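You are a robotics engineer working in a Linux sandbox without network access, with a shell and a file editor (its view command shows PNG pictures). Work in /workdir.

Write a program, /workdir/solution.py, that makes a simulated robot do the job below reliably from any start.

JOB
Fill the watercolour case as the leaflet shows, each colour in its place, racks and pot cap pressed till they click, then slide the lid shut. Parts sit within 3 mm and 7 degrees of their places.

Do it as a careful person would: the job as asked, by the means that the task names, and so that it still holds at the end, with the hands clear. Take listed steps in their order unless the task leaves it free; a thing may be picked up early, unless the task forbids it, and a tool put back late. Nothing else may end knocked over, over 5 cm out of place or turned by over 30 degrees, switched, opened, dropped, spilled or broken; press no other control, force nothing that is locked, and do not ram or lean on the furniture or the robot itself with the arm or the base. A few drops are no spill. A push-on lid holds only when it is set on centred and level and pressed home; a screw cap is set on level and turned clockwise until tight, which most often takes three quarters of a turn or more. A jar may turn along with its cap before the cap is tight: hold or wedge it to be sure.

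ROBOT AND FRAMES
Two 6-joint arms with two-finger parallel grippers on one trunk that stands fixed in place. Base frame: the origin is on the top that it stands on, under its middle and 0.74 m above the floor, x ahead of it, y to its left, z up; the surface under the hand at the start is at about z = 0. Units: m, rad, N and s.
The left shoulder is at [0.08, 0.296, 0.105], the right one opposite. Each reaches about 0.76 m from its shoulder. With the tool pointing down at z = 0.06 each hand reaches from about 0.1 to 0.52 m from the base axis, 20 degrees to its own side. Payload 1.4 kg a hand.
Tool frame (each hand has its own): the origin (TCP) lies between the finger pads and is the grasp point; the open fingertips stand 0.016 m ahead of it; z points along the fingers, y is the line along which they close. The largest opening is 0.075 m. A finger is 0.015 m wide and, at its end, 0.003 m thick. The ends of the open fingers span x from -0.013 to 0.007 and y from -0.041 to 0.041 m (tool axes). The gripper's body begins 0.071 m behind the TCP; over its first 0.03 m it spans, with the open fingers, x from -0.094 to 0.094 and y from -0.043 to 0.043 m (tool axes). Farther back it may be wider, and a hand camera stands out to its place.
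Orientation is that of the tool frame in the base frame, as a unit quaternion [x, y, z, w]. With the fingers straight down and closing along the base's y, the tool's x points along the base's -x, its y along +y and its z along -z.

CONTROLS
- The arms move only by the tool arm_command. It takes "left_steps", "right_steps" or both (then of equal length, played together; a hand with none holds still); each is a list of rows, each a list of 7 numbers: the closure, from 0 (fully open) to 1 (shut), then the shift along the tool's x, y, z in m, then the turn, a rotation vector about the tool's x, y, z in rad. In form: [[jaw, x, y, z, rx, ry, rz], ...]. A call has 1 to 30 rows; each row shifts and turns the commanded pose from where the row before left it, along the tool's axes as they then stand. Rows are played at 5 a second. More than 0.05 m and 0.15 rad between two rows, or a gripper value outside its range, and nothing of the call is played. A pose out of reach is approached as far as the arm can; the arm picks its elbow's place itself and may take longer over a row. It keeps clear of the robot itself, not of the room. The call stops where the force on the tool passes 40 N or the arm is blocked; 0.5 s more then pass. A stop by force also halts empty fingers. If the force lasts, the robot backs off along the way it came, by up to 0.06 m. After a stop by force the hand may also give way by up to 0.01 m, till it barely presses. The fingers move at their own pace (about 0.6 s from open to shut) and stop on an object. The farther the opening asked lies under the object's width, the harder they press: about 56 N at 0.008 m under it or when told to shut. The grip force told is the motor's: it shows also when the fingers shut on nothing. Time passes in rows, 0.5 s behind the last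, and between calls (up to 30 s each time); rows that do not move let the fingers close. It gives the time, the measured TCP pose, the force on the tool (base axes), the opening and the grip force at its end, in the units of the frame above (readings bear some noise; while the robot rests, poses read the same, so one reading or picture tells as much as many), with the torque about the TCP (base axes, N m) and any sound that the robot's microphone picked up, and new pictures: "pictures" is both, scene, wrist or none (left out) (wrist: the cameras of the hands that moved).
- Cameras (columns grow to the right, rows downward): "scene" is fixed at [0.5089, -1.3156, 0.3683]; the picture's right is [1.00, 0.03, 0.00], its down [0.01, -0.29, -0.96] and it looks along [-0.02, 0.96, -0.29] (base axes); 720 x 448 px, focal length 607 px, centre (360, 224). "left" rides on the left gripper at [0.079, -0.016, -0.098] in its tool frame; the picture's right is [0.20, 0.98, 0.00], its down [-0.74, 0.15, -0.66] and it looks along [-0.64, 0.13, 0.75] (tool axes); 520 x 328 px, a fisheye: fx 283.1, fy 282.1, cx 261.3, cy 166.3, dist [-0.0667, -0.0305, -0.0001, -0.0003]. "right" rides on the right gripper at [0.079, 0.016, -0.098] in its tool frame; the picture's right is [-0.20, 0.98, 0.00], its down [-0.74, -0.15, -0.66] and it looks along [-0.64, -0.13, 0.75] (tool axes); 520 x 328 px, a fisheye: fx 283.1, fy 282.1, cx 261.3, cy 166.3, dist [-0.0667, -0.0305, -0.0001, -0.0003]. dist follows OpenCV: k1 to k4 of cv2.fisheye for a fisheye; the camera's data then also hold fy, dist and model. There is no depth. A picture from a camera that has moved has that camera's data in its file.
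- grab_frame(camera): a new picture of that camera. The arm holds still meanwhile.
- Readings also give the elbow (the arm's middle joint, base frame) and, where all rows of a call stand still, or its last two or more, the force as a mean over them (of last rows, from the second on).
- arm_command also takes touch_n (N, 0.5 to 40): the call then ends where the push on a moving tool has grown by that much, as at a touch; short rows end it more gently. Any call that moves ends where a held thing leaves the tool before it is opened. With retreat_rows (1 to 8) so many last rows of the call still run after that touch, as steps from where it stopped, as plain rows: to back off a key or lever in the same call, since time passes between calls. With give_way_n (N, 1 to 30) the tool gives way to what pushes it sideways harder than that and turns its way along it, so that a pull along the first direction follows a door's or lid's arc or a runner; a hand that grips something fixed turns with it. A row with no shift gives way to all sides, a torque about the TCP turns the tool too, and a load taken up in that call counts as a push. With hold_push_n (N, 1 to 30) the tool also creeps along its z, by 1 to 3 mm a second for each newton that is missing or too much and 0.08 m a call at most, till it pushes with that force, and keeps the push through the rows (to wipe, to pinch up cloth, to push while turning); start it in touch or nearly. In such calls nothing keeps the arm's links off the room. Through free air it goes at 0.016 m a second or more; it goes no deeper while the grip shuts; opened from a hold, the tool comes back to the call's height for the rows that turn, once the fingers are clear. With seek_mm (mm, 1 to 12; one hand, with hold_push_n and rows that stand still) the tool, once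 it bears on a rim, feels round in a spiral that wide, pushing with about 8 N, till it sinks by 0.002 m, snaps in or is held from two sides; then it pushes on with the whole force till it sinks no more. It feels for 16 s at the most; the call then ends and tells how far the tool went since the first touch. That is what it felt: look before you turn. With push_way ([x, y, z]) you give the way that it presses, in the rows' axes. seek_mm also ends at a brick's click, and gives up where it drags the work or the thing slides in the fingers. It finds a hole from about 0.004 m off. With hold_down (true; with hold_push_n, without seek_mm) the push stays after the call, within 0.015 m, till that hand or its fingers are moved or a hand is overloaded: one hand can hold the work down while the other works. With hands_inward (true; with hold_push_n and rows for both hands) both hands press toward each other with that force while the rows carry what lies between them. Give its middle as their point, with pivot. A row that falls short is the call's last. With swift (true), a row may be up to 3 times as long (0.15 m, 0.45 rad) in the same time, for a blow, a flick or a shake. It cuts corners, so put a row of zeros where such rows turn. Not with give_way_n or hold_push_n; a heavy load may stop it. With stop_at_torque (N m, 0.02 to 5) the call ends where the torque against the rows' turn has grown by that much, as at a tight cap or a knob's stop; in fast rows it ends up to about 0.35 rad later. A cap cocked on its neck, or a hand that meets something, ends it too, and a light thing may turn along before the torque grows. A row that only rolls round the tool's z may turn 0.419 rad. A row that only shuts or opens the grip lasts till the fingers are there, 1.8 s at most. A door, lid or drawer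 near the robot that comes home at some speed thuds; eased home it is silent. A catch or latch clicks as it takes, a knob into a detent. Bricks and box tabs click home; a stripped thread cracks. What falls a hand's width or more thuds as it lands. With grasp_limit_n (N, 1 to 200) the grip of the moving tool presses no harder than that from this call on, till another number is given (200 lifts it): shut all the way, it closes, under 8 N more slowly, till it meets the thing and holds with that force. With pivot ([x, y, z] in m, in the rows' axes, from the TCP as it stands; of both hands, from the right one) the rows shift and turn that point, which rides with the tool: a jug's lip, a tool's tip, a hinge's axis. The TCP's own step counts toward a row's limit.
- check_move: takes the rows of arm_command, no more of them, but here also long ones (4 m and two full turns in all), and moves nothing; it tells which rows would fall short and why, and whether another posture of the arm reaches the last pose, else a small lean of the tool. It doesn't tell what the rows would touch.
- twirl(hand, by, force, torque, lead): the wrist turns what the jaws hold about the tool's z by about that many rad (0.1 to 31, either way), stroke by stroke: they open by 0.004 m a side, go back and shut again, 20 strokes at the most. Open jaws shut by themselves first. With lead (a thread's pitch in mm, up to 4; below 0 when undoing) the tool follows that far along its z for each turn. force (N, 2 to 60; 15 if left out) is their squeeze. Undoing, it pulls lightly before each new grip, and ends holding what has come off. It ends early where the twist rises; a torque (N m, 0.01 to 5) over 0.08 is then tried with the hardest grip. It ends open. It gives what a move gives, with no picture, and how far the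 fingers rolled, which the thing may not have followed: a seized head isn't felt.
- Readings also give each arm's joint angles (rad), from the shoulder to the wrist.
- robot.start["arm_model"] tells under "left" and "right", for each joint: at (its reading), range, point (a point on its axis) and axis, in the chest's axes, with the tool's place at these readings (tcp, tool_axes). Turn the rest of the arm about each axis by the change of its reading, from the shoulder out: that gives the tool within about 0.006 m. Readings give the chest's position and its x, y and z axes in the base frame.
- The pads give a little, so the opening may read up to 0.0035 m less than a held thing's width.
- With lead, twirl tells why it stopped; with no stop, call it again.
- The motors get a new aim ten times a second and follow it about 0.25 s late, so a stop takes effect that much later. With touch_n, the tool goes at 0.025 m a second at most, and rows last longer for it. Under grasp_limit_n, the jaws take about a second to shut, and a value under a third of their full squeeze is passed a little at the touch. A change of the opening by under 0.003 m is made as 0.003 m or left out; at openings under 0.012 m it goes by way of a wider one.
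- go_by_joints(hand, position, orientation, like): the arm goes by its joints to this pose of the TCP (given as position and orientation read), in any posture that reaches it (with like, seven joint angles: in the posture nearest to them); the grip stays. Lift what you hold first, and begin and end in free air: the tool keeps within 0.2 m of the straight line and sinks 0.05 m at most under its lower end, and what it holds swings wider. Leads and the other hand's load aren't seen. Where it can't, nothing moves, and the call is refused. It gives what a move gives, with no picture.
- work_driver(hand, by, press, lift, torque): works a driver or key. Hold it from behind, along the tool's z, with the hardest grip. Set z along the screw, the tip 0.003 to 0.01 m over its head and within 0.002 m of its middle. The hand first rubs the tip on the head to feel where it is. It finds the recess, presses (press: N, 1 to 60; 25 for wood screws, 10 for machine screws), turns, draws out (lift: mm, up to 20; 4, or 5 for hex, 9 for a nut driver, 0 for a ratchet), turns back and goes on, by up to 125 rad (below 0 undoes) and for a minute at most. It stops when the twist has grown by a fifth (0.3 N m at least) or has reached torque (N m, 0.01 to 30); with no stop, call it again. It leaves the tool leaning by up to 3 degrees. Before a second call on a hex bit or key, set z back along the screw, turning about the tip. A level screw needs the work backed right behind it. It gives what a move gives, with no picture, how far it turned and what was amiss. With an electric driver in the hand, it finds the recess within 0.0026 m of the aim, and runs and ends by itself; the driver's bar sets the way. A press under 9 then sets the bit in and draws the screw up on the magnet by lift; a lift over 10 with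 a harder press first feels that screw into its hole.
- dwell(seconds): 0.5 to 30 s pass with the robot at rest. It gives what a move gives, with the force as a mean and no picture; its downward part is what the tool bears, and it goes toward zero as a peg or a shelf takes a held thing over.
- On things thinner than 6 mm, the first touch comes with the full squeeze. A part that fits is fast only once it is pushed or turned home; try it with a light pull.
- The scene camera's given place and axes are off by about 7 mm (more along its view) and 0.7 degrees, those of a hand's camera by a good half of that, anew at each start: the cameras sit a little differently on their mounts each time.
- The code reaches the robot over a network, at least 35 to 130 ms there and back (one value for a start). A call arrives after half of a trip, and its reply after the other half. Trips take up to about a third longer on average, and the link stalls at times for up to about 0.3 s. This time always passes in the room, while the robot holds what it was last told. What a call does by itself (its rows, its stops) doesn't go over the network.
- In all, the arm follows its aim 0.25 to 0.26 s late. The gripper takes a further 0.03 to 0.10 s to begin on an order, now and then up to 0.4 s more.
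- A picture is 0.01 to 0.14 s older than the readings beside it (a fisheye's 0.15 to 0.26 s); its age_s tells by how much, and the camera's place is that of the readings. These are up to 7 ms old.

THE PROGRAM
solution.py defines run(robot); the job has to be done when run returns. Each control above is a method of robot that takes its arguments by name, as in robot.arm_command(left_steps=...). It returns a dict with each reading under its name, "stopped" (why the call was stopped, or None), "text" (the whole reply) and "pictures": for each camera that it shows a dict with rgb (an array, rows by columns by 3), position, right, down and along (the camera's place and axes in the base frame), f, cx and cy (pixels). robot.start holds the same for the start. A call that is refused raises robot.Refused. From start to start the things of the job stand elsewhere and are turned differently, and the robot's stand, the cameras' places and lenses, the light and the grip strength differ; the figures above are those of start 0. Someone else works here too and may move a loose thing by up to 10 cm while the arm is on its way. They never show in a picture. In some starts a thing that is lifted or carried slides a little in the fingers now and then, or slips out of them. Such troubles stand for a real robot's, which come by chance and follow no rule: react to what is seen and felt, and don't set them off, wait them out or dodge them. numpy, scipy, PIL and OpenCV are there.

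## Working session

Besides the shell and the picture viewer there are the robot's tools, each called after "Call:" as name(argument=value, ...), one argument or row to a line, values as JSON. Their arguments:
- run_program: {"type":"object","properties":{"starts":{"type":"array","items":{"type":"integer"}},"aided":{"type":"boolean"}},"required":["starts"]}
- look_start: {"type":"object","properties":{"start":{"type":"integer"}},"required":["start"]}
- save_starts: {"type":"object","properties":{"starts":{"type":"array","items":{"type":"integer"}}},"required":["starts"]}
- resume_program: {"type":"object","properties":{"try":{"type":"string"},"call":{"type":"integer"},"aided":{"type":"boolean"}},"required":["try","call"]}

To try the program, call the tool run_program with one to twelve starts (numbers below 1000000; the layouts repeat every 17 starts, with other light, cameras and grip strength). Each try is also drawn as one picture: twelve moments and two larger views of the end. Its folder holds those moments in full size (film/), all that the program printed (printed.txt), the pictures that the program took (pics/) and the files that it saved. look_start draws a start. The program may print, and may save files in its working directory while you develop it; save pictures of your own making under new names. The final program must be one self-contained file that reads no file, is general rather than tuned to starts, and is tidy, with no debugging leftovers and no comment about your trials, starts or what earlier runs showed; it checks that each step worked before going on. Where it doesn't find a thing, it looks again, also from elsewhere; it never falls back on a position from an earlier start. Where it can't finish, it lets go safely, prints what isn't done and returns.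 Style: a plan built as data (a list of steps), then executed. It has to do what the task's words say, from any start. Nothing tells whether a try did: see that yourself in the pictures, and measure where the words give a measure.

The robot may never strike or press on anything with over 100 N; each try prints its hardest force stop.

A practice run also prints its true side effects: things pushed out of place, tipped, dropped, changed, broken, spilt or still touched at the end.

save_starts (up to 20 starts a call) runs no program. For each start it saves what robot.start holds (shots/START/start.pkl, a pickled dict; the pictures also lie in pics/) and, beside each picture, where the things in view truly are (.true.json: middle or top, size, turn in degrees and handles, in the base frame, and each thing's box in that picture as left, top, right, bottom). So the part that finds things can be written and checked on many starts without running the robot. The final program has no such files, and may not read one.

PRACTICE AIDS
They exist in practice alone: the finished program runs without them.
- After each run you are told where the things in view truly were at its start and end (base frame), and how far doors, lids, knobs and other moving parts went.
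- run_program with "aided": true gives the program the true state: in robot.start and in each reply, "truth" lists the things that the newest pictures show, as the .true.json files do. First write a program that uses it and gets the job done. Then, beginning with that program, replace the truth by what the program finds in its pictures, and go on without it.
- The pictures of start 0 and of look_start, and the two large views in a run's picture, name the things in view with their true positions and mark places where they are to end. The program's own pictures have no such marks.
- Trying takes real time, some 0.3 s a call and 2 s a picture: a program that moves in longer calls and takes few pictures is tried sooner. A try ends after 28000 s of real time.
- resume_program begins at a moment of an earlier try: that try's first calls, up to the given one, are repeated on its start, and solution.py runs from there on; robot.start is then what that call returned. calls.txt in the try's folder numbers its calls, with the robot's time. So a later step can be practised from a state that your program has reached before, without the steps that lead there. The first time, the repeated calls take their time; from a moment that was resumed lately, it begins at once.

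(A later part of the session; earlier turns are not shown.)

View /workdir/pics/a.png

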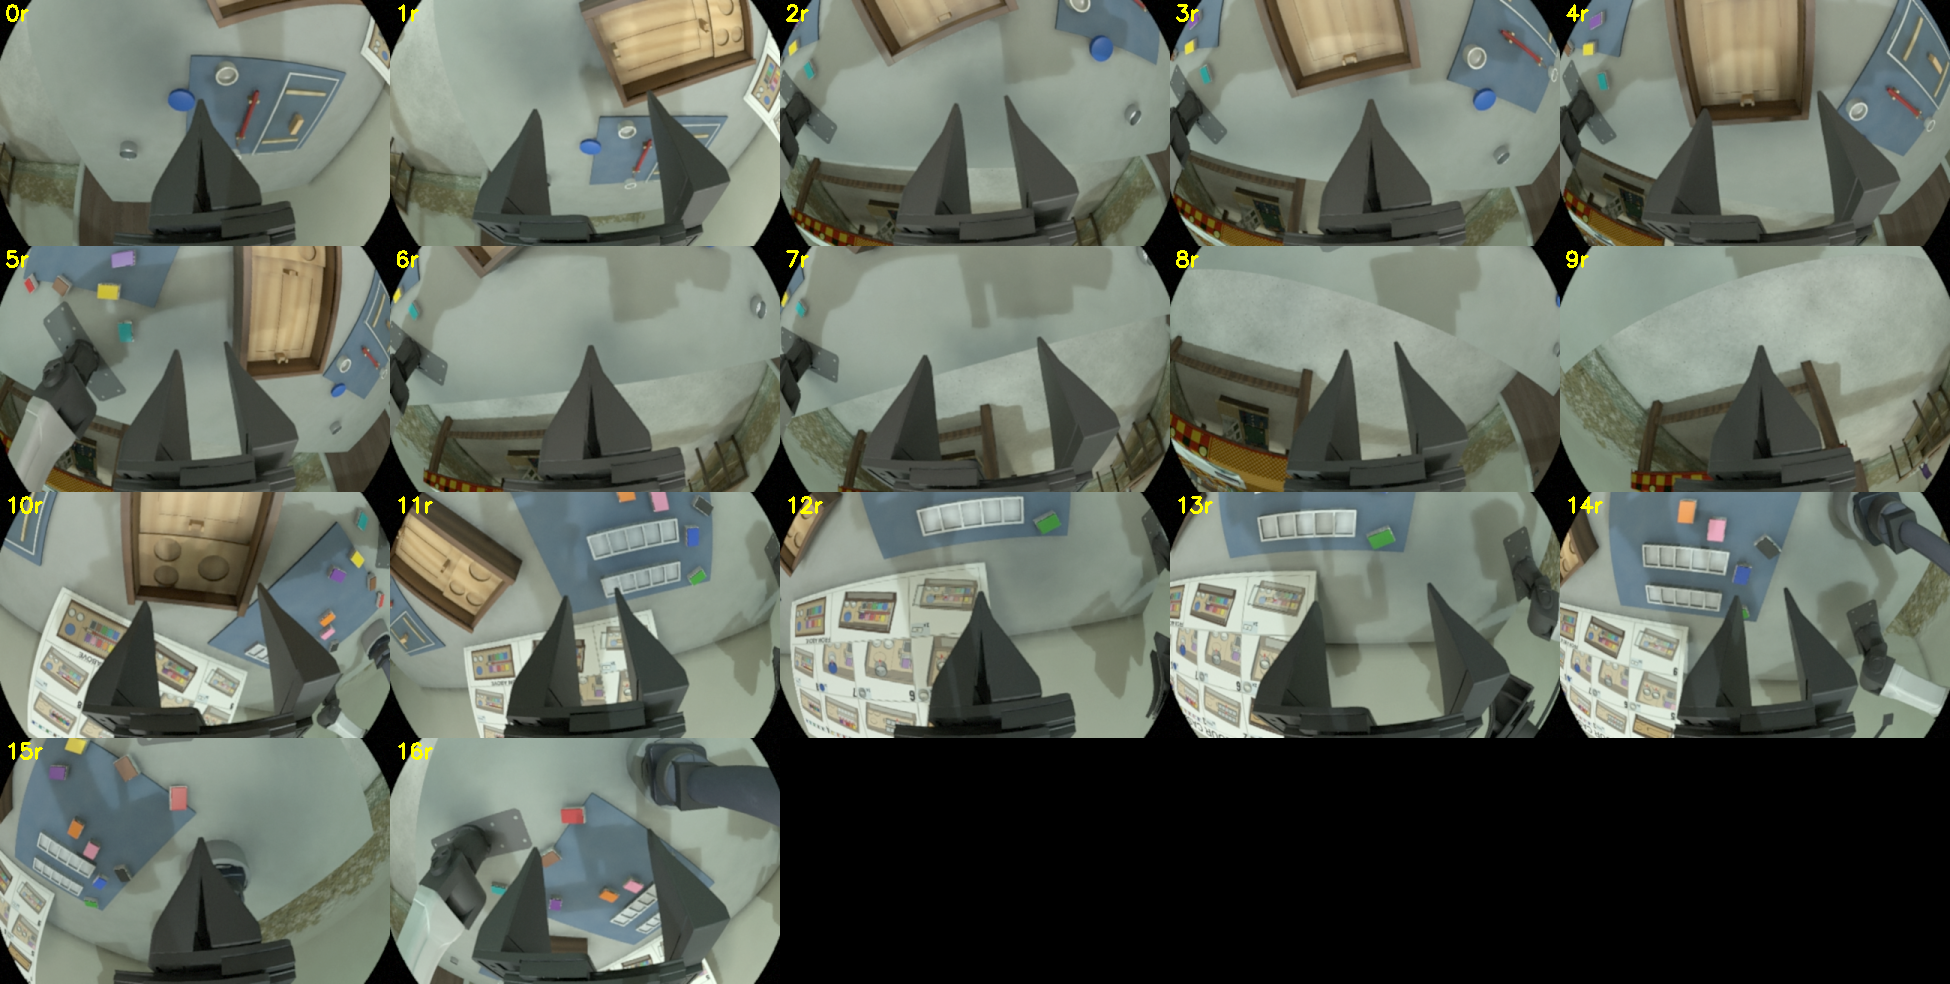

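```bash
cd /workdir && cat > t1.py <<'E'
import solution as S, fake, numpy as np, json, glob
from solution import *
np.set_printoptions(precision=3,suppress=True,linewidth=170)
f=fake.Fake(0);a=Arm(f,'right');o=Arm(f,'left');bench=flat(.573,-.163,45*DEG)
for p in ((.16, .16, 5, 90),(.16, .16, 5, 0), (.28, .17, 8, 0), (.30, .15, 5, 80), (.40, .17, 12, 0), (.52, .17, 25, 0), (.52, .17, 25, 50)):
    q=posture(-.5,*p);u,fo,t=arm_balls(a.root,q);h=placed(t,hand_balls(-1,.075))
    print(p,q,clear(a,o,bench,q),a.slack(q),ball_gap(h,u),(t@a.mount)[:3,3]-a.root*(1,1,0))
B={s:flat(.573,-.163,45*DEG) for s in(0,1,3,4,5,6,10,12,15,16)}
B.update({2:flat(.54,-.07,0),7:flat(.5,-.22,0),8:flat(.54,.23,0),9:flat(.54,.23,0),11:flat(.54,.23,0),13:flat(.54,.13,0),14:flat(.54,-.28,0)})
P={}
for s in range(17):
    for fn in glob.glob(f'shots/{s}/pics/*.true.json'):
        for t in json.load(open(fn))['things']: P.setdefault(t['name'],[]).append(apply(inv(B[s]),np.array(t['centre'])))
for k,v in P.items(): print(k,np.min(v,0),np.max(v,0))
E
python3 t1.py
```

```text
(0.16, 0.16, 5, 90) [-0.5   -0.327  1.946  1.435  0.     1.571] 0.06650648408900343 0.09984435668949287 0.10666538900833239 [ 0.099 -0.194  0.261]
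(0.16, 0.16, 5, 0) [-0.5   -0.327  1.946  1.435  0.     0.   ] 0.021861250569549018 0.09984435668949287 0.03186125056954902 [ 0.072 -0.021  0.252]
(0.28, 0.17, 8, 0) [-0.5    0.084  1.544  1.374  0.     0.   ] 0.07526702766040248 0.1609553513571047 0.08526702766040248 [ 0.173 -0.077  0.257]
(0.3, 0.15, 5, 80) [-0.5    0.2    1.495  1.36   0.     1.396] 0.05582383870071321 0.17494782130930564 0.18382889203328157 [ 0.206 -0.247  0.249]
(0.4, 0.17, 12, 0) [-0.5    0.535  0.945  1.452  0.     0.   ] 0.05289439860204495 0.08289439860204495 0.09745943472148685 [ 0.273 -0.131  0.25 ]
(0.52, 0.17, 25, 0) [-0.5  nan  nan  nan  0.   0. ] nan -1.0 nan [nan nan nan]
(0.52, 0.17, 25, 50) [-0.5      nan    nan    nan  0.     0.873] nan -1.0 nan [nan nan nan]
watercolour case [-0.344 -0.03   0.026] [-0.17   0.035  0.026]
paint pan [-0.466  0.151  0.007] [-0.009  0.45   0.013]
mixing well [-0.49  -0.444  0.009] [-0.229 -0.182  0.015]
rinsing pot [-0.469 -0.444  0.012] [-0.234 -0.25   0.018]
travel brush [-0.243 -0.319  0.018] [-0.227 -0.279  0.018]
sliding lid [-0.137 -0.398  0.023] [-0.05  -0.261  0.025]
pan rack [-0.184  0.232  0.011] [-0.042  0.415  0.011]
pot cap [-0.387 -0.172  0.005] [-0.387 -0.172  0.005]
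```

```bash
cd /workdir && python3 - <<'E'
s=open('ex5.py').read()
s=s.replace("for p in ((.16, .16, 5, 90), (.16, .16, 5, -90), (.16, .16, 5, 0), (.28, .17, 8, 0), (.30, .15, 5, 80), (.30, .15, 5, -80), (.40, .17, 12, 0), (.52, .17, 25, 0), (.52, .17, 25, 50), (.52, .17, 25, -50))])",
"for p in [(*a, r) for a in ((.16, .16, 5), (.28, .17, 8), (.40, .17, 12), (.48, .17, 27), (.55, .15, 38)) for r in (0, 80, -80)]])")
s=s.replace("np.arange(-0.56, 0.12, 0.03), np.arange(-0.62, 0.63, 0.03)","np.arange(-0.51, 0.02, 0.03), np.arange(-0.48, 0.49, 0.03)")
s=s.replace("gain[k] < (5 if","gain[k] < (4 if").replace("print('park', r is not None, clear(a, o, bench, goal))","pass")
s=s.replace("[.., ","[..,")
s=s.replace("for vias in ([], [t(a)], [t(goal)], [t(a), t(goal)]):","for vias in ([], [t(a)], [t(goal)], [t(a), t(goal)]):")
open('ex5.py','w').write(s)
E
./build.sh ex5.py; python3 fake.py 0 1 2 6 7 8 13 14 | tr '\n' ';'; python3 - <<'E'
import sys;sys.path.insert(0,'/workdir')
from solution import *
for a in ((.16, .16, 5), (.28, .17, 8), (.40, .17, 12), (.48, .17, 27), (.55, .15, 38)): print(posture(0,*a,0).round(2))
E
```

```text
-- 0;right 323 views 19 left 8 of 553;no route;left 66 views 0 left 8 of 553;23 208;-- 1;right 342 views 18 left 4 of 548;no route;left 134 views 0 left 4 of 548;21 177;-- 2;right 335 views 18 left 16 of 545;no route;no route;no route;left 336 views 0 left 16 of 545;19 167;-- 6;right 344 views 19 left 7 of 543;no route;left 114 views 0 left 7 of 543;22 201;-- 7;right 316 views 16 left 1 of 549;no route;left 328 views 0 left 1 of 549;20 194;-- 8;left 341 views 17 left 0 of 561;no route;right 344 views 0 left 0 of 561;20 177;-- 13;left 346 views 18 left 2 of 554;no route;right 351 views 0 left 2 of 554;22 219;-- 14;right 335 views 16 left 2 of 559;left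 355 views 0 left 2 of 559;20 194;[ 0.   -0.33  1.95  1.44  0.    0.  ]
[0.   0.08 1.54 1.37 0.   0.  ]
[0.   0.53 0.95 1.45 0.   0.  ]
[0.   0.61 0.86 1.2  0.   0.  ]
[0.   0.71 0.86 0.91 0.   0.  ]
```

```bash
cd /workdir && sed -i "s/if r is None: print('no route'); continue/if r is None: print('no route', arm.q.round(2), Q[k].round(2), clear(arm, other, bench, np.linspace(arm.q, Q[k], 9)).round(3)); continue/" ex5.py && ./build.sh ex5.py; python3 fake.py 0 2 8
```

```text
-- 0
right 323 views 19 left 8 of 553
no route [ 1.4  -0.34  1.96  1.45  0.01 -1.41] [ 2.44 -0.33  1.95  1.44  0.    0.  ] [ 0.021  0.024  0.026  0.003 -0.016 -0.021 -0.008  0.016  0.022]
left 66 views 0 left 8 of 553
23 208
-- 2
right 335 views 18 left 16 of 545
no route [ 1.58  0.52  0.96  1.44 -0.01 -1.41] [1.57 0.53 0.95 1.45 0.   1.4 ] [ 0.019 -0.004 -0.036 -0.019  0.018  0.018  0.017  0.017  0.017]
no route [ 1.58  0.52  0.96  1.44 -0.01 -1.41] [1.22 0.61 0.86 1.2  0.   1.4 ] [ 0.019  0.009 -0.001  0.011  0.011  0.01   0.008  0.009  0.011]
no route [ 1.58  0.52  0.96  1.44 -0.01 -1.41] [1.05 0.71 0.86 0.91 0.   1.4 ] [ 0.019  0.011  0.008  0.002 -0.003 -0.008 -0.01   0.002  0.023]
left 336 views 0 left 16 of 545
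19 167
-- 8
left 341 views 17 left 0 of 561
no route [-1.58  0.55  0.93  1.47  0.01  0.01] [-1.57 -0.33  1.95  1.44  0.    1.4 ] [ 0.015  0.006 -0.001 -0.007 -0.021 -0.026 -0.019 -0.003  0.014]
right 344 views 0 left 0 of 561
20 177
```

```bash
cd /workdir && python3 - <<'E'
s=open('ex5.py').read()
s=s.replace("for vias in ([], [t(a)], [t(goal)], [t(a), t(goal)]):","rng = np.random.default_rng(0)\n    rnd = lambda: np.r_[rng.uniform(min(a[0], goal[0]) - .6, max(a[0], goal[0]) + .6), posture(0, rng.uniform(.16, .35), .16, 8, 0)[1:5], rng.choice([a[5], goal[5], rng.uniform(-2, 2)])]\n    for vias in [[], [t(a)], [t(goal)], [t(a), t(goal)]] + [[rnd()] for _ in range(30)] + [[rnd(), rnd()] for _ in range(60)]:")
s=s.replace("Q = Q[clear(arm, other, bench, Q) > 0]","Q = Q[clear(arm, other, bench, Q) > 0.012]")
s=s.replace("print(arm.name, len(Q), 'views', len(chosen), 'left', (need > .6).sum(), 'of', len(need))","")
s=s.replace("print('no route', arm.q.round(2), Q[k].round(2), clear(arm, other, bench, np.linspace(arm.q, Q[k], 9)).round(3))","print('no route')")
# second arm: own survey of what lies within its reach, when it faces the bench
s=s.replace("            probe = arm.look()\n","            if arm is arms[1]: need = 0.7 * (norm(cells[:, :2] - arm.root[:2]) < 0.45) * (abs(yaw_of(bench)) < .4)\n            probe = arm.look()\n")
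s=s.replace("gain[k] < (4 if arm is arms[0] or chosen else 25)","gain[k] < 5")
open('ex5.py','w').write(s)
E
./build.sh ex5.py; python3 fake.py 0 1 2 3 4 5 6 7 8 9 10 11 12 13 14 15 16 | tr '\n' ';'
```

```text
-- 0;no route;23 208;-- 1;no route;21 177;-- 2;28 284;-- 3;no route;21 180;-- 4;no route;20 182;-- 5;no route;21 206;-- 6;no route;22 217;-- 7;no route;23 239;-- 8;24 240;-- 9;23 232;-- 10;no route;22 187;-- 11;24 235;-- 12;no route;21 171;-- 13;26 276;-- 14;23 232;-- 15;no route;19 182;-- 16;no route;21 177;
```

Call:
run_program(
  starts=[0,1,2,3,7,8,9,10,13],
  aided=true,
)

```text
start 0: the program ran to its end; ended at 59 s after 43 calls; force stops 0; side effects: none; picture: runs/009_start0/film.png
truly, at the start (base frame, m): watercolour case middle [0.394, -0.317, 0.026], turned 71.0 degrees; paint pan middle [0.171, -0.229, 0.013], turned 55.0 degrees; paint pan middle [0.207, -0.104, 0.013], turned -45.0 degrees; paint pan middle [0.194, -0.061, 0.013], turned 137.0 degrees; paint pan middle [0.209, -0.199, 0.013], turned -113.0 degrees; paint pan middle [0.206, 0.014, 0.013], turned 133.0 degrees; paint pan middle [0.161, -0.294, 0.007], turned -25.0 degrees; paint pan middle [0.255, 0.076, 0.013], turned 75.0 degrees; paint pan middle [0.109, -0.178, 0.013], turned -159.0 degrees; paint pan middle [0.156, -0.003, 0.013], turned -171.0 degrees; mixing well middle [0.504, -0.503, 0.015], turned -45.0 degrees; mixing well middle [0.708, -0.622, 0.015], turned 32.0 degrees; rinsing pot middle [0.52, -0.76, 0.012], turned -139.0 degrees; travel brush middle [0.621, -0.54, 0.018], turned -45.0 degrees; sliding lid middle [0.698, -0.462, 0.025], turned -45.0 degrees; pan rack middle [0.308, -0.004, 0.011], turned -45.0 degrees
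truly, at the end (base frame, m): watercolour case middle [0.394, -0.317, 0.026], turned 71.0 degrees; paint pan middle [0.171, -0.229, 0.013], turned 55.0 degrees; paint pan middle [0.207, -0.104, 0.013], turned -45.0 degrees; paint pan middle [0.051, -0.128, 0.012], turned -8.0 degrees; paint pan middle [0.194, -0.061, 0.013], turned 137.0 degrees; paint pan middle [0.209, -0.199, 0.013], turned -113.0 degrees; paint pan middle [0.206, 0.014, 0.013], turned 133.0 degrees; paint pan middle [0.161, -0.294, 0.007], turned -25.0 degrees; paint pan middle [0.255, 0.076, 0.013], turned 75.0 degrees; paint pan middle [0.109, -0.178, 0.013], turned -159.0 degrees; paint pan middle [0.156, -0.003, 0.013], turned -171.0 degrees; mixing well middle [0.504, -0.503, 0.015], turned -45.0 degrees; mixing well middle [0.708, -0.622, 0.015], turned 32.0 degrees; rinsing pot middle [0.52, -0.76, 0.012], turned -139.0 degrees; travel brush middle [0.621, -0.54, 0.018], turned -45.0 degrees; sliding lid middle [0.698, -0.462, 0.025], turned -45.0 degrees
no route

start 1: the program crashed; ended at 2 s after 3 calls; force stops 0; side effects: none; picture: runs/009_start1/film.png
truly, at the start (base frame, m): watercolour case middle [0.386, -0.365, 0.026], turned 29.0 degrees; paint pan middle [0.141, -0.054, 0.013], turned 134.0 degrees; paint pan middle [0.401, -0.018, 0.011], turned 112.0 degrees; paint pan middle [0.174, -0.086, 0.013], turned -141.0 degrees; paint pan middle [0.384, -0.127, 0.01], turned 61.0 degrees; paint pan middle [0.11, -0.178, 0.013], turned -142.0 degrees; paint pan middle [0.319, 0.061, 0.01], turned 45.0 degrees; paint pan middle [0.245, 0.094, 0.013], turned -80.0 degrees; paint pan middle [0.116, -0.361, 0.007], turned -34.0 degrees; paint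 pan middle [0.338, -0.147, 0.013], turned -176.0 degrees; mixing well middle [0.441, -0.592, 0.009], turned -121.0 degrees; mixing well middle [0.703, -0.658, 0.012], turned 138.0 degrees; rinsing pot middle [0.454, -0.706, 0.012], turned 125.0 degrees; travel brush middle [0.621, -0.54, 0.018], turned -45.0 degrees; sliding lid middle [0.741, -0.525, 0.025], turned 136.0 degrees; pan rack middle [0.308, -0.004, 0.011], turned -45.0 degrees
truly, at the end (base frame, m): watercolour case middle [0.386, -0.365, 0.026], turned 29.0 degrees; paint pan middle [0.141, -0.054, 0.013], turned 134.0 degrees; paint pan middle [0.401, -0.018, 0.011], turned 112.0 degrees; paint pan middle [0.174, -0.086, 0.013], turned -141.0 degrees; paint pan middle [0.384, -0.127, 0.01], turned 61.0 degrees; paint pan middle [0.11, -0.178, 0.013], turned -142.0 degrees; paint pan middle [0.319, 0.061, 0.01], turned 45.0 degrees; paint pan middle [0.245, 0.094, 0.013], turned -80.0 degrees; paint pan middle [0.116, -0.361, 0.007], turned -34.0 degrees; paint pan middle [0.338, -0.147, 0.013], turned -176.0 degrees; mixing well middle [0.441, -0.592, 0.009], turned -121.0 degrees; mixing well middle [0.703, -0.658, 0.012], turned 138.0 degrees; rinsing pot middle [0.454, -0.706, 0.012], turned 125.0 degrees; travel brush middle [0.621, -0.54, 0.018], turned -45.0 degrees; sliding lid middle [0.741, -0.525, 0.025], turned 136.0 degrees; pan rack middle [0.308, -0.004, 0.011], turned -45.0 degrees
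Traceback (most recent call last):
  File "solution.py", line 858, in run
    park(arms[1], arms[0])
    ~~~~^^^^^^^^^^^^^^^^^^
  File "solution.py", line 857, in park
    if r: a.follow(r)
          ~~~~~~~~^^^
  File "solution.py", line 793, in follow
    self.play(aims, pace, still, **options)
    ~~~~~~~~~^^^^^^^^^^^^^^^^^^^^^^^^^^^^^^
  File "solution.py", line 779, in play
    reply = self.robot.arm_command(**{self.name + "_steps": rows[first:first + 30].tolist()}, **options)
Refused: -0.0013333333333334085 is not a number from 0 to 1

start 2: the program crashed; ended at 2 s after 3 calls; force stops 0; side effects: none; picture: runs/009_start2/film.png
truly, at the start (base frame, m): watercolour case middle [0.264, -0.086, 0.026], turned -180.0 degrees; paint pan middle [0.278, 0.137, 0.013], turned 71.0 degrees; paint pan middle [0.41, 0.34, 0.013], turned -19.0 degrees; paint pan middle [0.219, 0.355, 0.013], turned -133.0 degrees; paint pan middle [0.425, 0.141, 0.013], turned 63.0 degrees; paint pan middle [0.193, 0.261, 0.013], turned -104.0 degrees; paint pan middle [0.356, 0.354, 0.013], turned 121.0 degrees; paint pan middle [0.269, 0.277, 0.013], turned 174.0 degrees; paint pan middle [0.476, 0.14, 0.013], turned -114.0 degrees; paint pan middle [0.17, 0.177, 0.01], turned -173.0 degrees; paint pan middle [0.345, 0.133, 0.013], turned 158.0 degrees; mixing well middle [0.253, -0.366, 0.015], turned -131.0 degrees; rinsing pot middle [0.164, -0.354, 0.012], turned -179.0 degrees; travel brush middle [0.307, -0.371, 0.018], turned -90.0 degrees; sliding lid middle [0.417, -0.37, 0.025], turned -90.0 degrees; pan rack middle [0.498, 0.283, 0.011], turned -51.0 degrees
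truly, at the end (base frame, m): watercolour case middle [0.264, -0.086, 0.026], turned -180.0 degrees; paint pan middle [0.278, 0.137, 0.013], turned 71.0 degrees; paint pan middle [0.41, 0.34, 0.013], turned -19.0 degrees; paint pan middle [0.219, 0.355, 0.013], turned -133.0 degrees; paint pan middle [0.425, 0.141, 0.013], turned 63.0 degrees; paint pan middle [0.193, 0.261, 0.013], turned -104.0 degrees; paint pan middle [0.356, 0.354, 0.013], turned 121.0 degrees; paint pan middle [0.269, 0.277, 0.013], turned 174.0 degrees; paint pan middle [0.476, 0.14, 0.013], turned -114.0 degrees; paint pan middle [0.17, 0.177, 0.01], turned -173.0 degrees; paint pan middle [0.345, 0.133, 0.013], turned 158.0 degrees; mixing well middle [0.253, -0.366, 0.015], turned -131.0 degrees; rinsing pot middle [0.164, -0.354, 0.012], turned -179.0 degrees; travel brush middle [0.307, -0.371, 0.018], turned -90.0 degrees; sliding lid middle [0.417, -0.37, 0.025], turned -90.0 degrees; pan rack middle [0.498, 0.283, 0.011], turned -51.0 degrees
Traceback (most recent call last):
  File "solution.py", line 858, in run
    park(arms[1], arms[0])
    ~~~~^^^^^^^^^^^^^^^^^^
  File "solution.py", line 857, in park
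    if r: a.follow(r)
          ~~~~~~~~^^^
  File "solution.py", line 793, in follow
    self.play(aims, pace, still, **options)
    ~~~~~~~~~^^^^^^^^^^^^^^^^^^^^^^^^^^^^^^
  File "solution.py", line 779, in play
    reply = self.robot.arm_command(**{self.name + "_steps": rows[first:first + 30].tolist()}, **options)
Refused: -0.0013333333333334085 is not a number from 0 to 1

start 3: the program ran to its end; ended at 53 s after 39 calls; force stops 0; side effects: none; picture: runs/009_start3/film.png
truly, at the start (base frame, m): watercolour case middle [0.377, -0.387, 0.026], turned 80.0 degrees; paint pan middle [0.122, -0.066, 0.013], turned -157.0 degrees; paint pan middle [0.231, 0.055, 0.013], turned 62.0 degrees; paint pan middle [0.156, -0.324, 0.007], turned -60.0 degrees; paint pan middle [0.357, 0.009, 0.011], turned 31.0 degrees; paint pan middle [0.023, -0.109, 0.011], turned -95.0 degrees; paint pan middle [0.34, -0.156, 0.013], turned 108.0 degrees; paint pan middle [0.156, -0.245, 0.012], turned 139.0 degrees; paint pan middle [0.111, -0.003, 0.007], turned -48.0 degrees; paint pan middle [0.192, -0.273, 0.013], turned 91.0 degrees; paint pan middle [0.385, -0.114, 0.013], turned -3.0 degrees; mixing well middle [0.575, -0.668, 0.009], turned -138.0 degrees; mixing well middle [0.558, -0.551, 0.015], turned -45.0 degrees; rinsing pot middle [0.466, -0.706, 0.012], turned 101.0 degrees; travel brush middle [0.629, -0.543, 0.018], turned -45.0 degrees; sliding lid middle [0.773, -0.526, 0.023], turned -52.0 degrees
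truly, at the end (base frame, m): watercolour case middle [0.377, -0.387, 0.026], turned 80.0 degrees; paint pan middle [0.122, -0.066, 0.013], turned -157.0 degrees; paint pan middle [0.231, 0.055, 0.013], turned 62.0 degrees; paint pan middle [0.156, -0.324, 0.007], turned -60.0 degrees; paint pan middle [0.357, 0.009, 0.011], turned 31.0 degrees; paint pan middle [0.023, -0.109, 0.011], turned -95.0 degrees; paint pan middle [0.34, -0.156, 0.013], turned 108.0 degrees; paint pan middle [0.156, -0.245, 0.012], turned 139.0 degrees; paint pan middle [0.111, -0.003, 0.007], turned -48.0 degrees; paint pan middle [0.192, -0.273, 0.013], turned 91.0 degrees; paint pan middle [0.385, -0.114, 0.013], turned -3.0 degrees; mixing well middle [0.575, -0.668, 0.009], turned -138.0 degrees; mixing well middle [0.558, -0.551, 0.015], turned -45.0 degrees; rinsing pot middle [0.466, -0.706, 0.012], turned 101.0 degrees; travel brush middle [0.629, -0.543, 0.018], turned -45.0 degrees; sliding lid middle [0.773, -0.526, 0.023], turned -52.0 degrees
no route

start 7: the program crashed; ended at 2 s after 3 calls; force stops 0; side effects: none; picture: runs/009_start7/film.png
truly, at the start (base frame, m): watercolour case middle [0.316, -0.227, 0.026], turned -113.0 degrees; paint pan middle [0.232, 0.203, 0.013], turned -27.0 degrees; paint pan middle [0.286, -0.01, 0.013], turned 93.0 degrees; paint pan middle [0.172, -0.015, 0.013], turned -32.0 degrees; paint pan middle [0.469, 0.126, 0.011], turned -54.0 degrees; paint pan middle [0.168, 0.176, 0.013], turned 179.0 degrees; paint pan middle [0.407, 0.177, 0.013], turned 117.0 degrees; paint pan middle [0.161, 0.135, 0.013], turned -96.0 degrees; paint pan middle [0.292, 0.145, 0.013], turned 29.0 degrees; paint pan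 middle [0.093, 0.0, 0.007], turned 17.0 degrees; paint pan middle [0.348, -0.036, 0.013], turned 176.0 degrees; mixing well middle [0.04, -0.422, 0.009], turned -58.0 degrees; mixing well middle [0.204, -0.523, 0.015], turned 150.0 degrees; rinsing pot middle [0.206, -0.592, 0.018], turned -12.0 degrees; travel brush middle [0.257, -0.521, 0.018], turned -90.0 degrees; sliding lid middle [0.409, -0.597, 0.025], turned 114.0 degrees
truly, at the end (base frame, m): watercolour case middle [0.316, -0.227, 0.026], turned -113.0 degrees; paint pan middle [0.232, 0.203, 0.013], turned -27.0 degrees; paint pan middle [0.286, -0.01, 0.013], turned 93.0 degrees; paint pan middle [0.172, -0.015, 0.013], turned -32.0 degrees; paint pan middle [0.469, 0.126, 0.011], turned -54.0 degrees; paint pan middle [0.168, 0.176, 0.013], turned 179.0 degrees; paint pan middle [0.407, 0.177, 0.013], turned 117.0 degrees; paint pan middle [0.161, 0.135, 0.013], turned -96.0 degrees; paint pan middle [0.292, 0.145, 0.013], turned 29.0 degrees; paint pan middle [0.093, 0.0, 0.007], turned 17.0 degrees; paint pan middle [0.348, -0.036, 0.013], turned 176.0 degrees; mixing well middle [0.04, -0.422, 0.009], turned -58.0 degrees; mixing well middle [0.204, -0.523, 0.015], turned 150.0 degrees; rinsing pot middle [0.206, -0.592, 0.018], turned -12.0 degrees; travel brush middle [0.257, -0.521, 0.018], turned -90.0 degrees; sliding lid middle [0.409, -0.597, 0.025], turned 114.0 degrees
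Traceback (most recent call last):
  File "solution.py", line 858, in run
    park(arms[1], arms[0])
    ~~~~^^^^^^^^^^^^^^^^^^
  File "solution.py", line 857, in park
    if r: a.follow(r)
          ~~~~~~~~^^^
  File "solution.py", line 793, in follow
    self.play(aims, pace, still, **options)
    ~~~~~~~~~^^^^^^^^^^^^^^^^^^^^^^^^^^^^^^
  File "solution.py", line 779, in play
    reply = self.robot.arm_command(**{self.name + "_steps": rows[first:first + 30].tolist()}, **options)
Refused: -0.0013333333333334085 is not a number from 0 to 1

start 8: the program ran to its end; ended at 68 s after 46 calls; force stops 0; side effects: none; picture: runs/009_start8/film.png
truly, at the start (base frame, m): watercolour case middle [0.341, 0.202, 0.026], turned 165.0 degrees; paint pan middle [0.298, 0.562, 0.013], turned 44.0 degrees; paint pan middle [0.521, 0.568, 0.007], turned 28.0 degrees; paint pan middle [0.231, 0.463, 0.013], turned 75.0 degrees; paint pan middle [0.363, 0.639, 0.011], turned -58.0 degrees; paint pan middle [0.221, 0.671, 0.007], turned -108.0 degrees; paint pan middle [0.336, 0.45, 0.013], turned -53.0 degrees; paint pan middle [0.074, 0.55, 0.007], turned -89.0 degrees; paint pan middle [0.382, 0.398, 0.013], turned -12.0 degrees; paint pan middle [0.132, 0.563, 0.007], turned -124.0 degrees; paint pan middle [0.479, 0.595, 0.013], turned 70.0 degrees; mixing well middle [0.091, -0.041, 0.009], turned -148.0 degrees; mixing well middle [0.161, -0.082, 0.009], turned -87.0 degrees; rinsing pot middle [0.247, -0.164, 0.018], turned -155.0 degrees; travel brush middle [0.307, -0.071, 0.018], turned -90.0 degrees; sliding lid middle [0.417, -0.07, 0.025], turned -90.0 degrees
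truly, at the end (base frame, m): watercolour case middle [0.341, 0.202, 0.026], turned 165.0 degrees; paint pan middle [0.521, 0.568, 0.007], turned 28.0 degrees; paint pan middle [0.336, 0.45, 0.013], turned -53.0 degrees; paint pan middle [0.074, 0.55, 0.007], turned -89.0 degrees; paint pan middle [0.382, 0.398, 0.013], turned -12.0 degrees; paint pan middle [0.132, 0.563, 0.007], turned -124.0 degrees; paint pan middle [0.479, 0.595, 0.013], turned 70.0 degrees; mixing well middle [0.091, -0.041, 0.009], turned -148.0 degrees; mixing well middle [0.161, -0.082, 0.009], turned -87.0 degrees; rinsing pot middle [0.247, -0.164, 0.018], turned -155.0 degrees; travel brush middle [0.307, -0.071, 0.018], turned -90.0 degrees; sliding lid middle [0.417, -0.07, 0.025], turned -90.0 degrees; pan rack middle [0.462, 0.505, 0.011], turned -88.0 degrees; pan rack middle [0.39, 0.502, 0.011], turned -88.0 degrees; pot cap middle [0.092, 0.037, 0.005], turned 121.0 degrees; parts board middle [0.355, -0.07, 0.01], turned -90.0 degrees

start 9: the program ran to its end; ended at 65 s after 44 calls; force stops 0; side effects: none; picture: runs/009_start9/film.png
truly, at the start (base frame, m): watercolour case middle [0.352, 0.247, 0.026], turned 31.0 degrees; paint pan middle [0.197, 0.564, 0.012], turned -104.0 degrees; paint pan middle [0.349, 0.553, 0.013], turned 13.0 degrees; paint pan middle [0.203, 0.408, 0.013], turned 91.0 degrees; paint pan middle [0.376, 0.617, 0.013], turned -70.0 degrees; paint pan middle [0.272, 0.468, 0.013], turned -49.0 degrees; paint pan middle [0.508, 0.417, 0.013], turned -50.0 degrees; paint pan middle [0.204, 0.655, 0.013], turned -19.0 degrees; paint pan middle [0.453, 0.657, 0.013], turned -177.0 degrees; paint pan middle [0.132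, 0.432, 0.007], turned -85.0 degrees; paint pan middle [0.407, 0.492, 0.013], turned -74.0 degrees; mixing well middle [0.254, -0.013, 0.015], turned 78.0 degrees; mixing well middle [0.117, -0.051, 0.009], turned 151.0 degrees; rinsing pot middle [0.131, -0.177, 0.012], turned 52.0 degrees; travel brush middle [0.307, -0.071, 0.018], turned -90.0 degrees; sliding lid middle [0.433, -0.031, 0.025], turned 89.0 degrees
truly, at the end (base frame, m): watercolour case middle [0.352, 0.247, 0.026], turned 31.0 degrees; paint pan middle [0.197, 0.564, 0.012], turned -104.0 degrees; paint pan middle [0.349, 0.553, 0.013], turned 13.0 degrees; paint pan middle [0.203, 0.408, 0.013], turned 91.0 degrees; paint pan middle [0.376, 0.617, 0.013], turned -70.0 degrees; paint pan middle [0.272, 0.468, 0.013], turned -49.0 degrees; paint pan middle [0.508, 0.417, 0.013], turned -50.0 degrees; paint pan middle [0.204, 0.655, 0.013], turned -19.0 degrees; paint pan middle [0.453, 0.657, 0.013], turned -177.0 degrees; paint pan middle [0.132, 0.432, 0.007], turned -85.0 degrees; paint pan middle [0.407, 0.492, 0.013], turned -74.0 degrees; mixing well middle [0.254, -0.013, 0.015], turned 78.0 degrees; mixing well middle [0.117, -0.051, 0.009], turned 151.0 degrees; rinsing pot middle [0.131, -0.177, 0.012], turned 52.0 degrees; travel brush middle [0.307, -0.071, 0.018], turned -90.0 degrees; sliding lid middle [0.433, -0.031, 0.025], turned 89.0 degrees

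start 10: the program ran to its end; ended at 57 s after 41 calls; force stops 0; side effects: none; picture: runs/009_start10/film.png
truly, at the start (base frame, m): watercolour case middle [0.374, -0.371, 0.026], turned 59.0 degrees; paint pan middle [0.121, -0.162, 0.013], turned -10.0 degrees; paint pan middle [0.382, -0.049, 0.013], turned 47.0 degrees; paint pan middle [0.105, -0.076, 0.013], turned 2.0 degrees; paint pan middle [0.338, -0.013, 0.013], turned -78.0 degrees; paint pan middle [0.204, -0.104, 0.013], turned 56.0 degrees; paint pan middle [0.139, -0.224, 0.011], turned -62.0 degrees; paint pan middle [0.159, -0.019, 0.013], turned -50.0 degrees; paint pan middle [0.125, -0.348, 0.007], turned 108.0 degrees; paint pan middle [0.281, -0.177, 0.013], turned -45.0 degrees; mixing well middle [0.51, -0.483, 0.015], turned -118.0 degrees; mixing well middle [0.554, -0.593, 0.015], turned -63.0 degrees; rinsing pot middle [0.601, -0.754, 0.012], turned -72.0 degrees; travel brush middle [0.609, -0.521, 0.018], turned -46.0 degrees; sliding lid middle [0.778, -0.49, 0.023], turned 102.0 degrees; pan rack middle [0.241, 0.087, 0.011], turned -22.0 degrees
truly, at the end (base frame, m): watercolour case middle [0.374, -0.371, 0.026], turned 59.0 degrees; paint pan middle [0.121, -0.162, 0.013], turned -10.0 degrees; paint pan middle [0.382, -0.049, 0.013], turned 47.0 degrees; paint pan middle [0.105, -0.076, 0.013], turned 2.0 degrees; paint pan middle [0.338, -0.013, 0.013], turned -78.0 degrees; paint pan middle [0.204, -0.104, 0.013], turned 56.0 degrees; paint pan middle [0.139, -0.224, 0.011], turned -62.0 degrees; paint pan middle [0.159, -0.019, 0.013], turned -50.0 degrees; paint pan middle [0.125, -0.348, 0.007], turned 108.0 degrees; paint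 pan middle [0.281, -0.177, 0.013], turned -45.0 degrees; mixing well middle [0.51, -0.483, 0.015], turned -118.0 degrees; mixing well middle [0.554, -0.593, 0.015], turned -63.0 degrees; rinsing pot middle [0.601, -0.754, 0.012], turned -72.0 degrees; travel brush middle [0.609, -0.521, 0.018], turned -46.0 degrees; sliding lid middle [0.778, -0.49, 0.023], turned 102.0 degrees; pan rack middle [0.241, 0.087, 0.011], turned -22.0 degrees
no route

start 13: the program ran to its end; ended at 74 s after 49 calls; force stops 0; side effects: none; picture: runs/009_start13/film.png
truly, at the start (base frame, m): watercolour case middle [0.206, 0.1, 0.026], turned -155.0 degrees; paint pan middle [0.243, 0.46, 0.013], turned 23.0 degrees; paint pan middle [0.385, 0.415, 0.013], turned -30.0 degrees; paint pan middle [0.125, 0.418, 0.007], turned 81.0 degrees; paint pan middle [0.446, 0.555, 0.013], turned 92.0 degrees; paint pan middle [0.214, 0.525, 0.013], turned 110.0 degrees; paint pan middle [0.48, 0.281, 0.01], turned -87.0 degrees; paint pan middle [0.29, 0.327, 0.013], turned -131.0 degrees; paint pan middle [0.409, 0.334, 0.013], turned 169.0 degrees; paint pan middle [0.264, 0.53, 0.013], turned 117.0 degrees; paint pan middle [0.531, 0.522, 0.01], turned 10.0 degrees; mixing well middle [0.099, -0.06, 0.009], turned 167.0 degrees; mixing well middle [0.207, -0.115, 0.015], turned -117.0 degrees; rinsing pot middle [0.284, -0.314, 0.015], turned 120.0 degrees; travel brush middle [0.307, -0.171, 0.018], turned -90.0 degrees; sliding lid middle [0.456, -0.224, 0.024], turned 93.0 degrees
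truly, at the end (base frame, m): watercolour case middle [0.206, 0.1, 0.026], turned -155.0 degrees; paint pan middle [0.243, 0.46, 0.013], turned 23.0 degrees; paint pan middle [0.385, 0.415, 0.013], turned -30.0 degrees; paint pan middle [0.125, 0.418, 0.007], turned 81.0 degrees; paint pan middle [0.446, 0.555, 0.013], turned 92.0 degrees; paint pan middle [0.214, 0.525, 0.013], turned 110.0 degrees; paint pan middle [0.48, 0.281, 0.01], turned -87.0 degrees; paint pan middle [0.29, 0.327, 0.013], turned -131.0 degrees; paint pan middle [0.409, 0.334, 0.013], turned 169.0 degrees; paint pan middle [0.264, 0.53, 0.013], turned 117.0 degrees; paint pan middle [0.531, 0.522, 0.01], turned 10.0 degrees; mixing well middle [0.099, -0.06, 0.009], turned 167.0 degrees; mixing well middle [0.207, -0.115, 0.015], turned -117.0 degrees; rinsing pot middle [0.284, -0.314, 0.015], turned 120.0 degrees; travel brush middle [0.307, -0.171, 0.018], turned -90.0 degrees; sliding lid middle [0.456, -0.224, 0.024], turned 93.0 degrees
```

```bash
cd /workdir && sed -i 's|np.full(len(steps), 1 - self.opening / FULL_GAP)|np.full(len(steps), np.clip(1 - self.opening / FULL_GAP, 0, 1))|' src/d_arm.py && sed -i 's/assert S.norm(r\[1:4\])<.05/assert 0<=r[0]<=1 and S.norm(r[1:4])<.05/' fake.py && ./build.sh
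cat >> dbg.py <<'E'

class Stub:
    def __init__(s,start): s.start=start
def dataset(path):
    D=pickle.load(open(path if '/' in str(path) else f'runs/009_start{path}/survey.pkl','rb'))
    arms={n:Arm(Stub(D['start']),n) for n in('left','right')};views=[];truth={}
    for e in D['log']:
        v=View(e['pic']);a=arms[e['arm']];v.arm,v.motor,v.way,v.gap=a,e['motor'],e['way'],e['gap'];a.locate(v)
        v.blocked=v.off_lens|v.cover([apply(v.tool,h) for h in finger_hulls(v.gap)],4);views.append(v)
        for t in e['truth'] or []: truth[(t['name'],*np.round(t['centre'],2))]=t
    for t in D['start'].get('truth',[]): truth[(t['name'],*np.round(t['centre'],2))]=t
    for a in arms.values():
        vs=[v for v in views if v.arm is a]
        if vs:
            g=grey_gain(np.vstack([v.rgb for v in vs]),np.vstack([~v.blocked for v in vs]))
            for v in vs: v.balance(g)
    return D,arms,views,list(truth.values())
def bundle(items,make,P,names,reach=3,rounds=4,prior=3.):
    """items: [view,T,spread,blocked,paint]; make(P,item)->wire_of. Refines P[names] (mm)."""
    P=dict(P)
    for it in range(rounds):
        H=np.eye(len(names))/prior**2;g=np.zeros(len(names));sq=[];sc=[]
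        for item in items:
            v,T0,spread,blocked,paint=item[:5]
            f=fit(v,make(P,item),T0,spread,(reach+2,reach,2),paint,blocked);T=f.T
            if f.count<6: continue
            sc.append(f.score);e=apply(inv(T),v.eye);w=make(P,item)(e,T[2,:3]);pts=apply(T,w[:,:3]);px=v.project(pts)
            bl=v.blocked if blocked is None else blocked
            sl=np.stack([v.project(pts+1e-5*k)-px for k in np.eye(3)],2)/1e-5
            t=unit(np.einsum('nij,nj->ni',sl,w[:,3:6]@T[:3,:3].T));n=t[:,::-1]*(1,-1);ac=np.einsum('ni,nij->nj',n,sl)
            J=np.c_[ac,np.cross(pts-T[:3,3],ac)];K=[]
            for nm in names:
                w2=make({**P,nm:P[nm]+1e-4},item)(e,T[2,:3])
                K.append((ac*(apply(T,w2[:,:3])-pts)).sum(1)/1e-4 if len(w2)==len(w) else 0*J[:,0])
            K=np.array(K).T
            o,s=edge_strength(v,px,n,w[:,6],reach+1,bl,paint);s=s*np.exp(-.5*(o/(reach/2.))**2);b=s.argmax(1);r=np.arange(len(b));W=s[r,b]*v.sees(px,bl)/.5**2;o=o[r,b]
            pr=np.diag(1/np.square(spread)) if np.ndim(spread)==1 else np.linalg.inv(spread)
            A=J.T@(J*W[:,None])+pr;B=J.T@(K*W[:,None]);a=J.T@(W*o)-pr@between(T0,T)
            H+=K.T@(K*W[:,None])-B.T@np.linalg.solve(A,B);g+=K.T@(W*o)-B.T@np.linalg.solve(A,a);sq.append((W@o**2,W.sum()))
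        d=np.linalg.solve(H,g)
        for nm,x in zip(names,d): P[nm]+=x
    print('rms px %.2f score %.2f n %d'%(np.sqrt(np.sum(sq,0)[0]/np.sum(sq,0)[1]),np.mean(sc),len(sc)),' '.join('%s=%.2f(%.2f)'%(n,P[n],s) for n,s in zip(names,np.sqrt(np.diag(np.linalg.inv(H))))))
    return P
E
cat > t2.py <<'E'
from dbg import *
ims=[]
for s in (0,8):
  D,arms,views,truth=dataset(s)
  for v in views[:3]:
    w=finger_wire(v.gap)
    f=fit(v,lambda e,u:w,v.tool,[.004]*3+[.012]*3,(16,8,4,2),blocked=v.off_lens)
    print(v.gap,f.score,f.count,between(v.tool,f.T)*1000)
    im=canvas(v,2);overlay(im,v,lambda e,u:w,f.T,2);ims.append(im[230:,200:900])
sheet(ims,3)
E
python3 t2.py
```

```text
0.0 0.5137389152338201 128 [  -3.2382   -8.7273   -3.8052   36.5308   -5.5523 -111.8191]
0.075 0.7589814007551969 128 [ -1.3372  -4.3258  -1.3037 -10.5539 -26.1502  45.728 ]
0.0302 0.7521337135977864 128 [-0.6952 -2.3623  4.238  -1.9786 -4.9725  4.7421]
0.0 0.5483906391687404 128 [  2.0352   0.2638  -4.1284 -19.5127   8.9083 135.9791]
0.075 0.7767583688535074 128 [ -2.8965  -7.3276   1.4347 -16.5753   7.1362  -6.2161]
0.0297 0.6834679905569493 128 [ -5.9545  -6.1618   3.7418 -12.5461  10.9682  -9.196 ]
```

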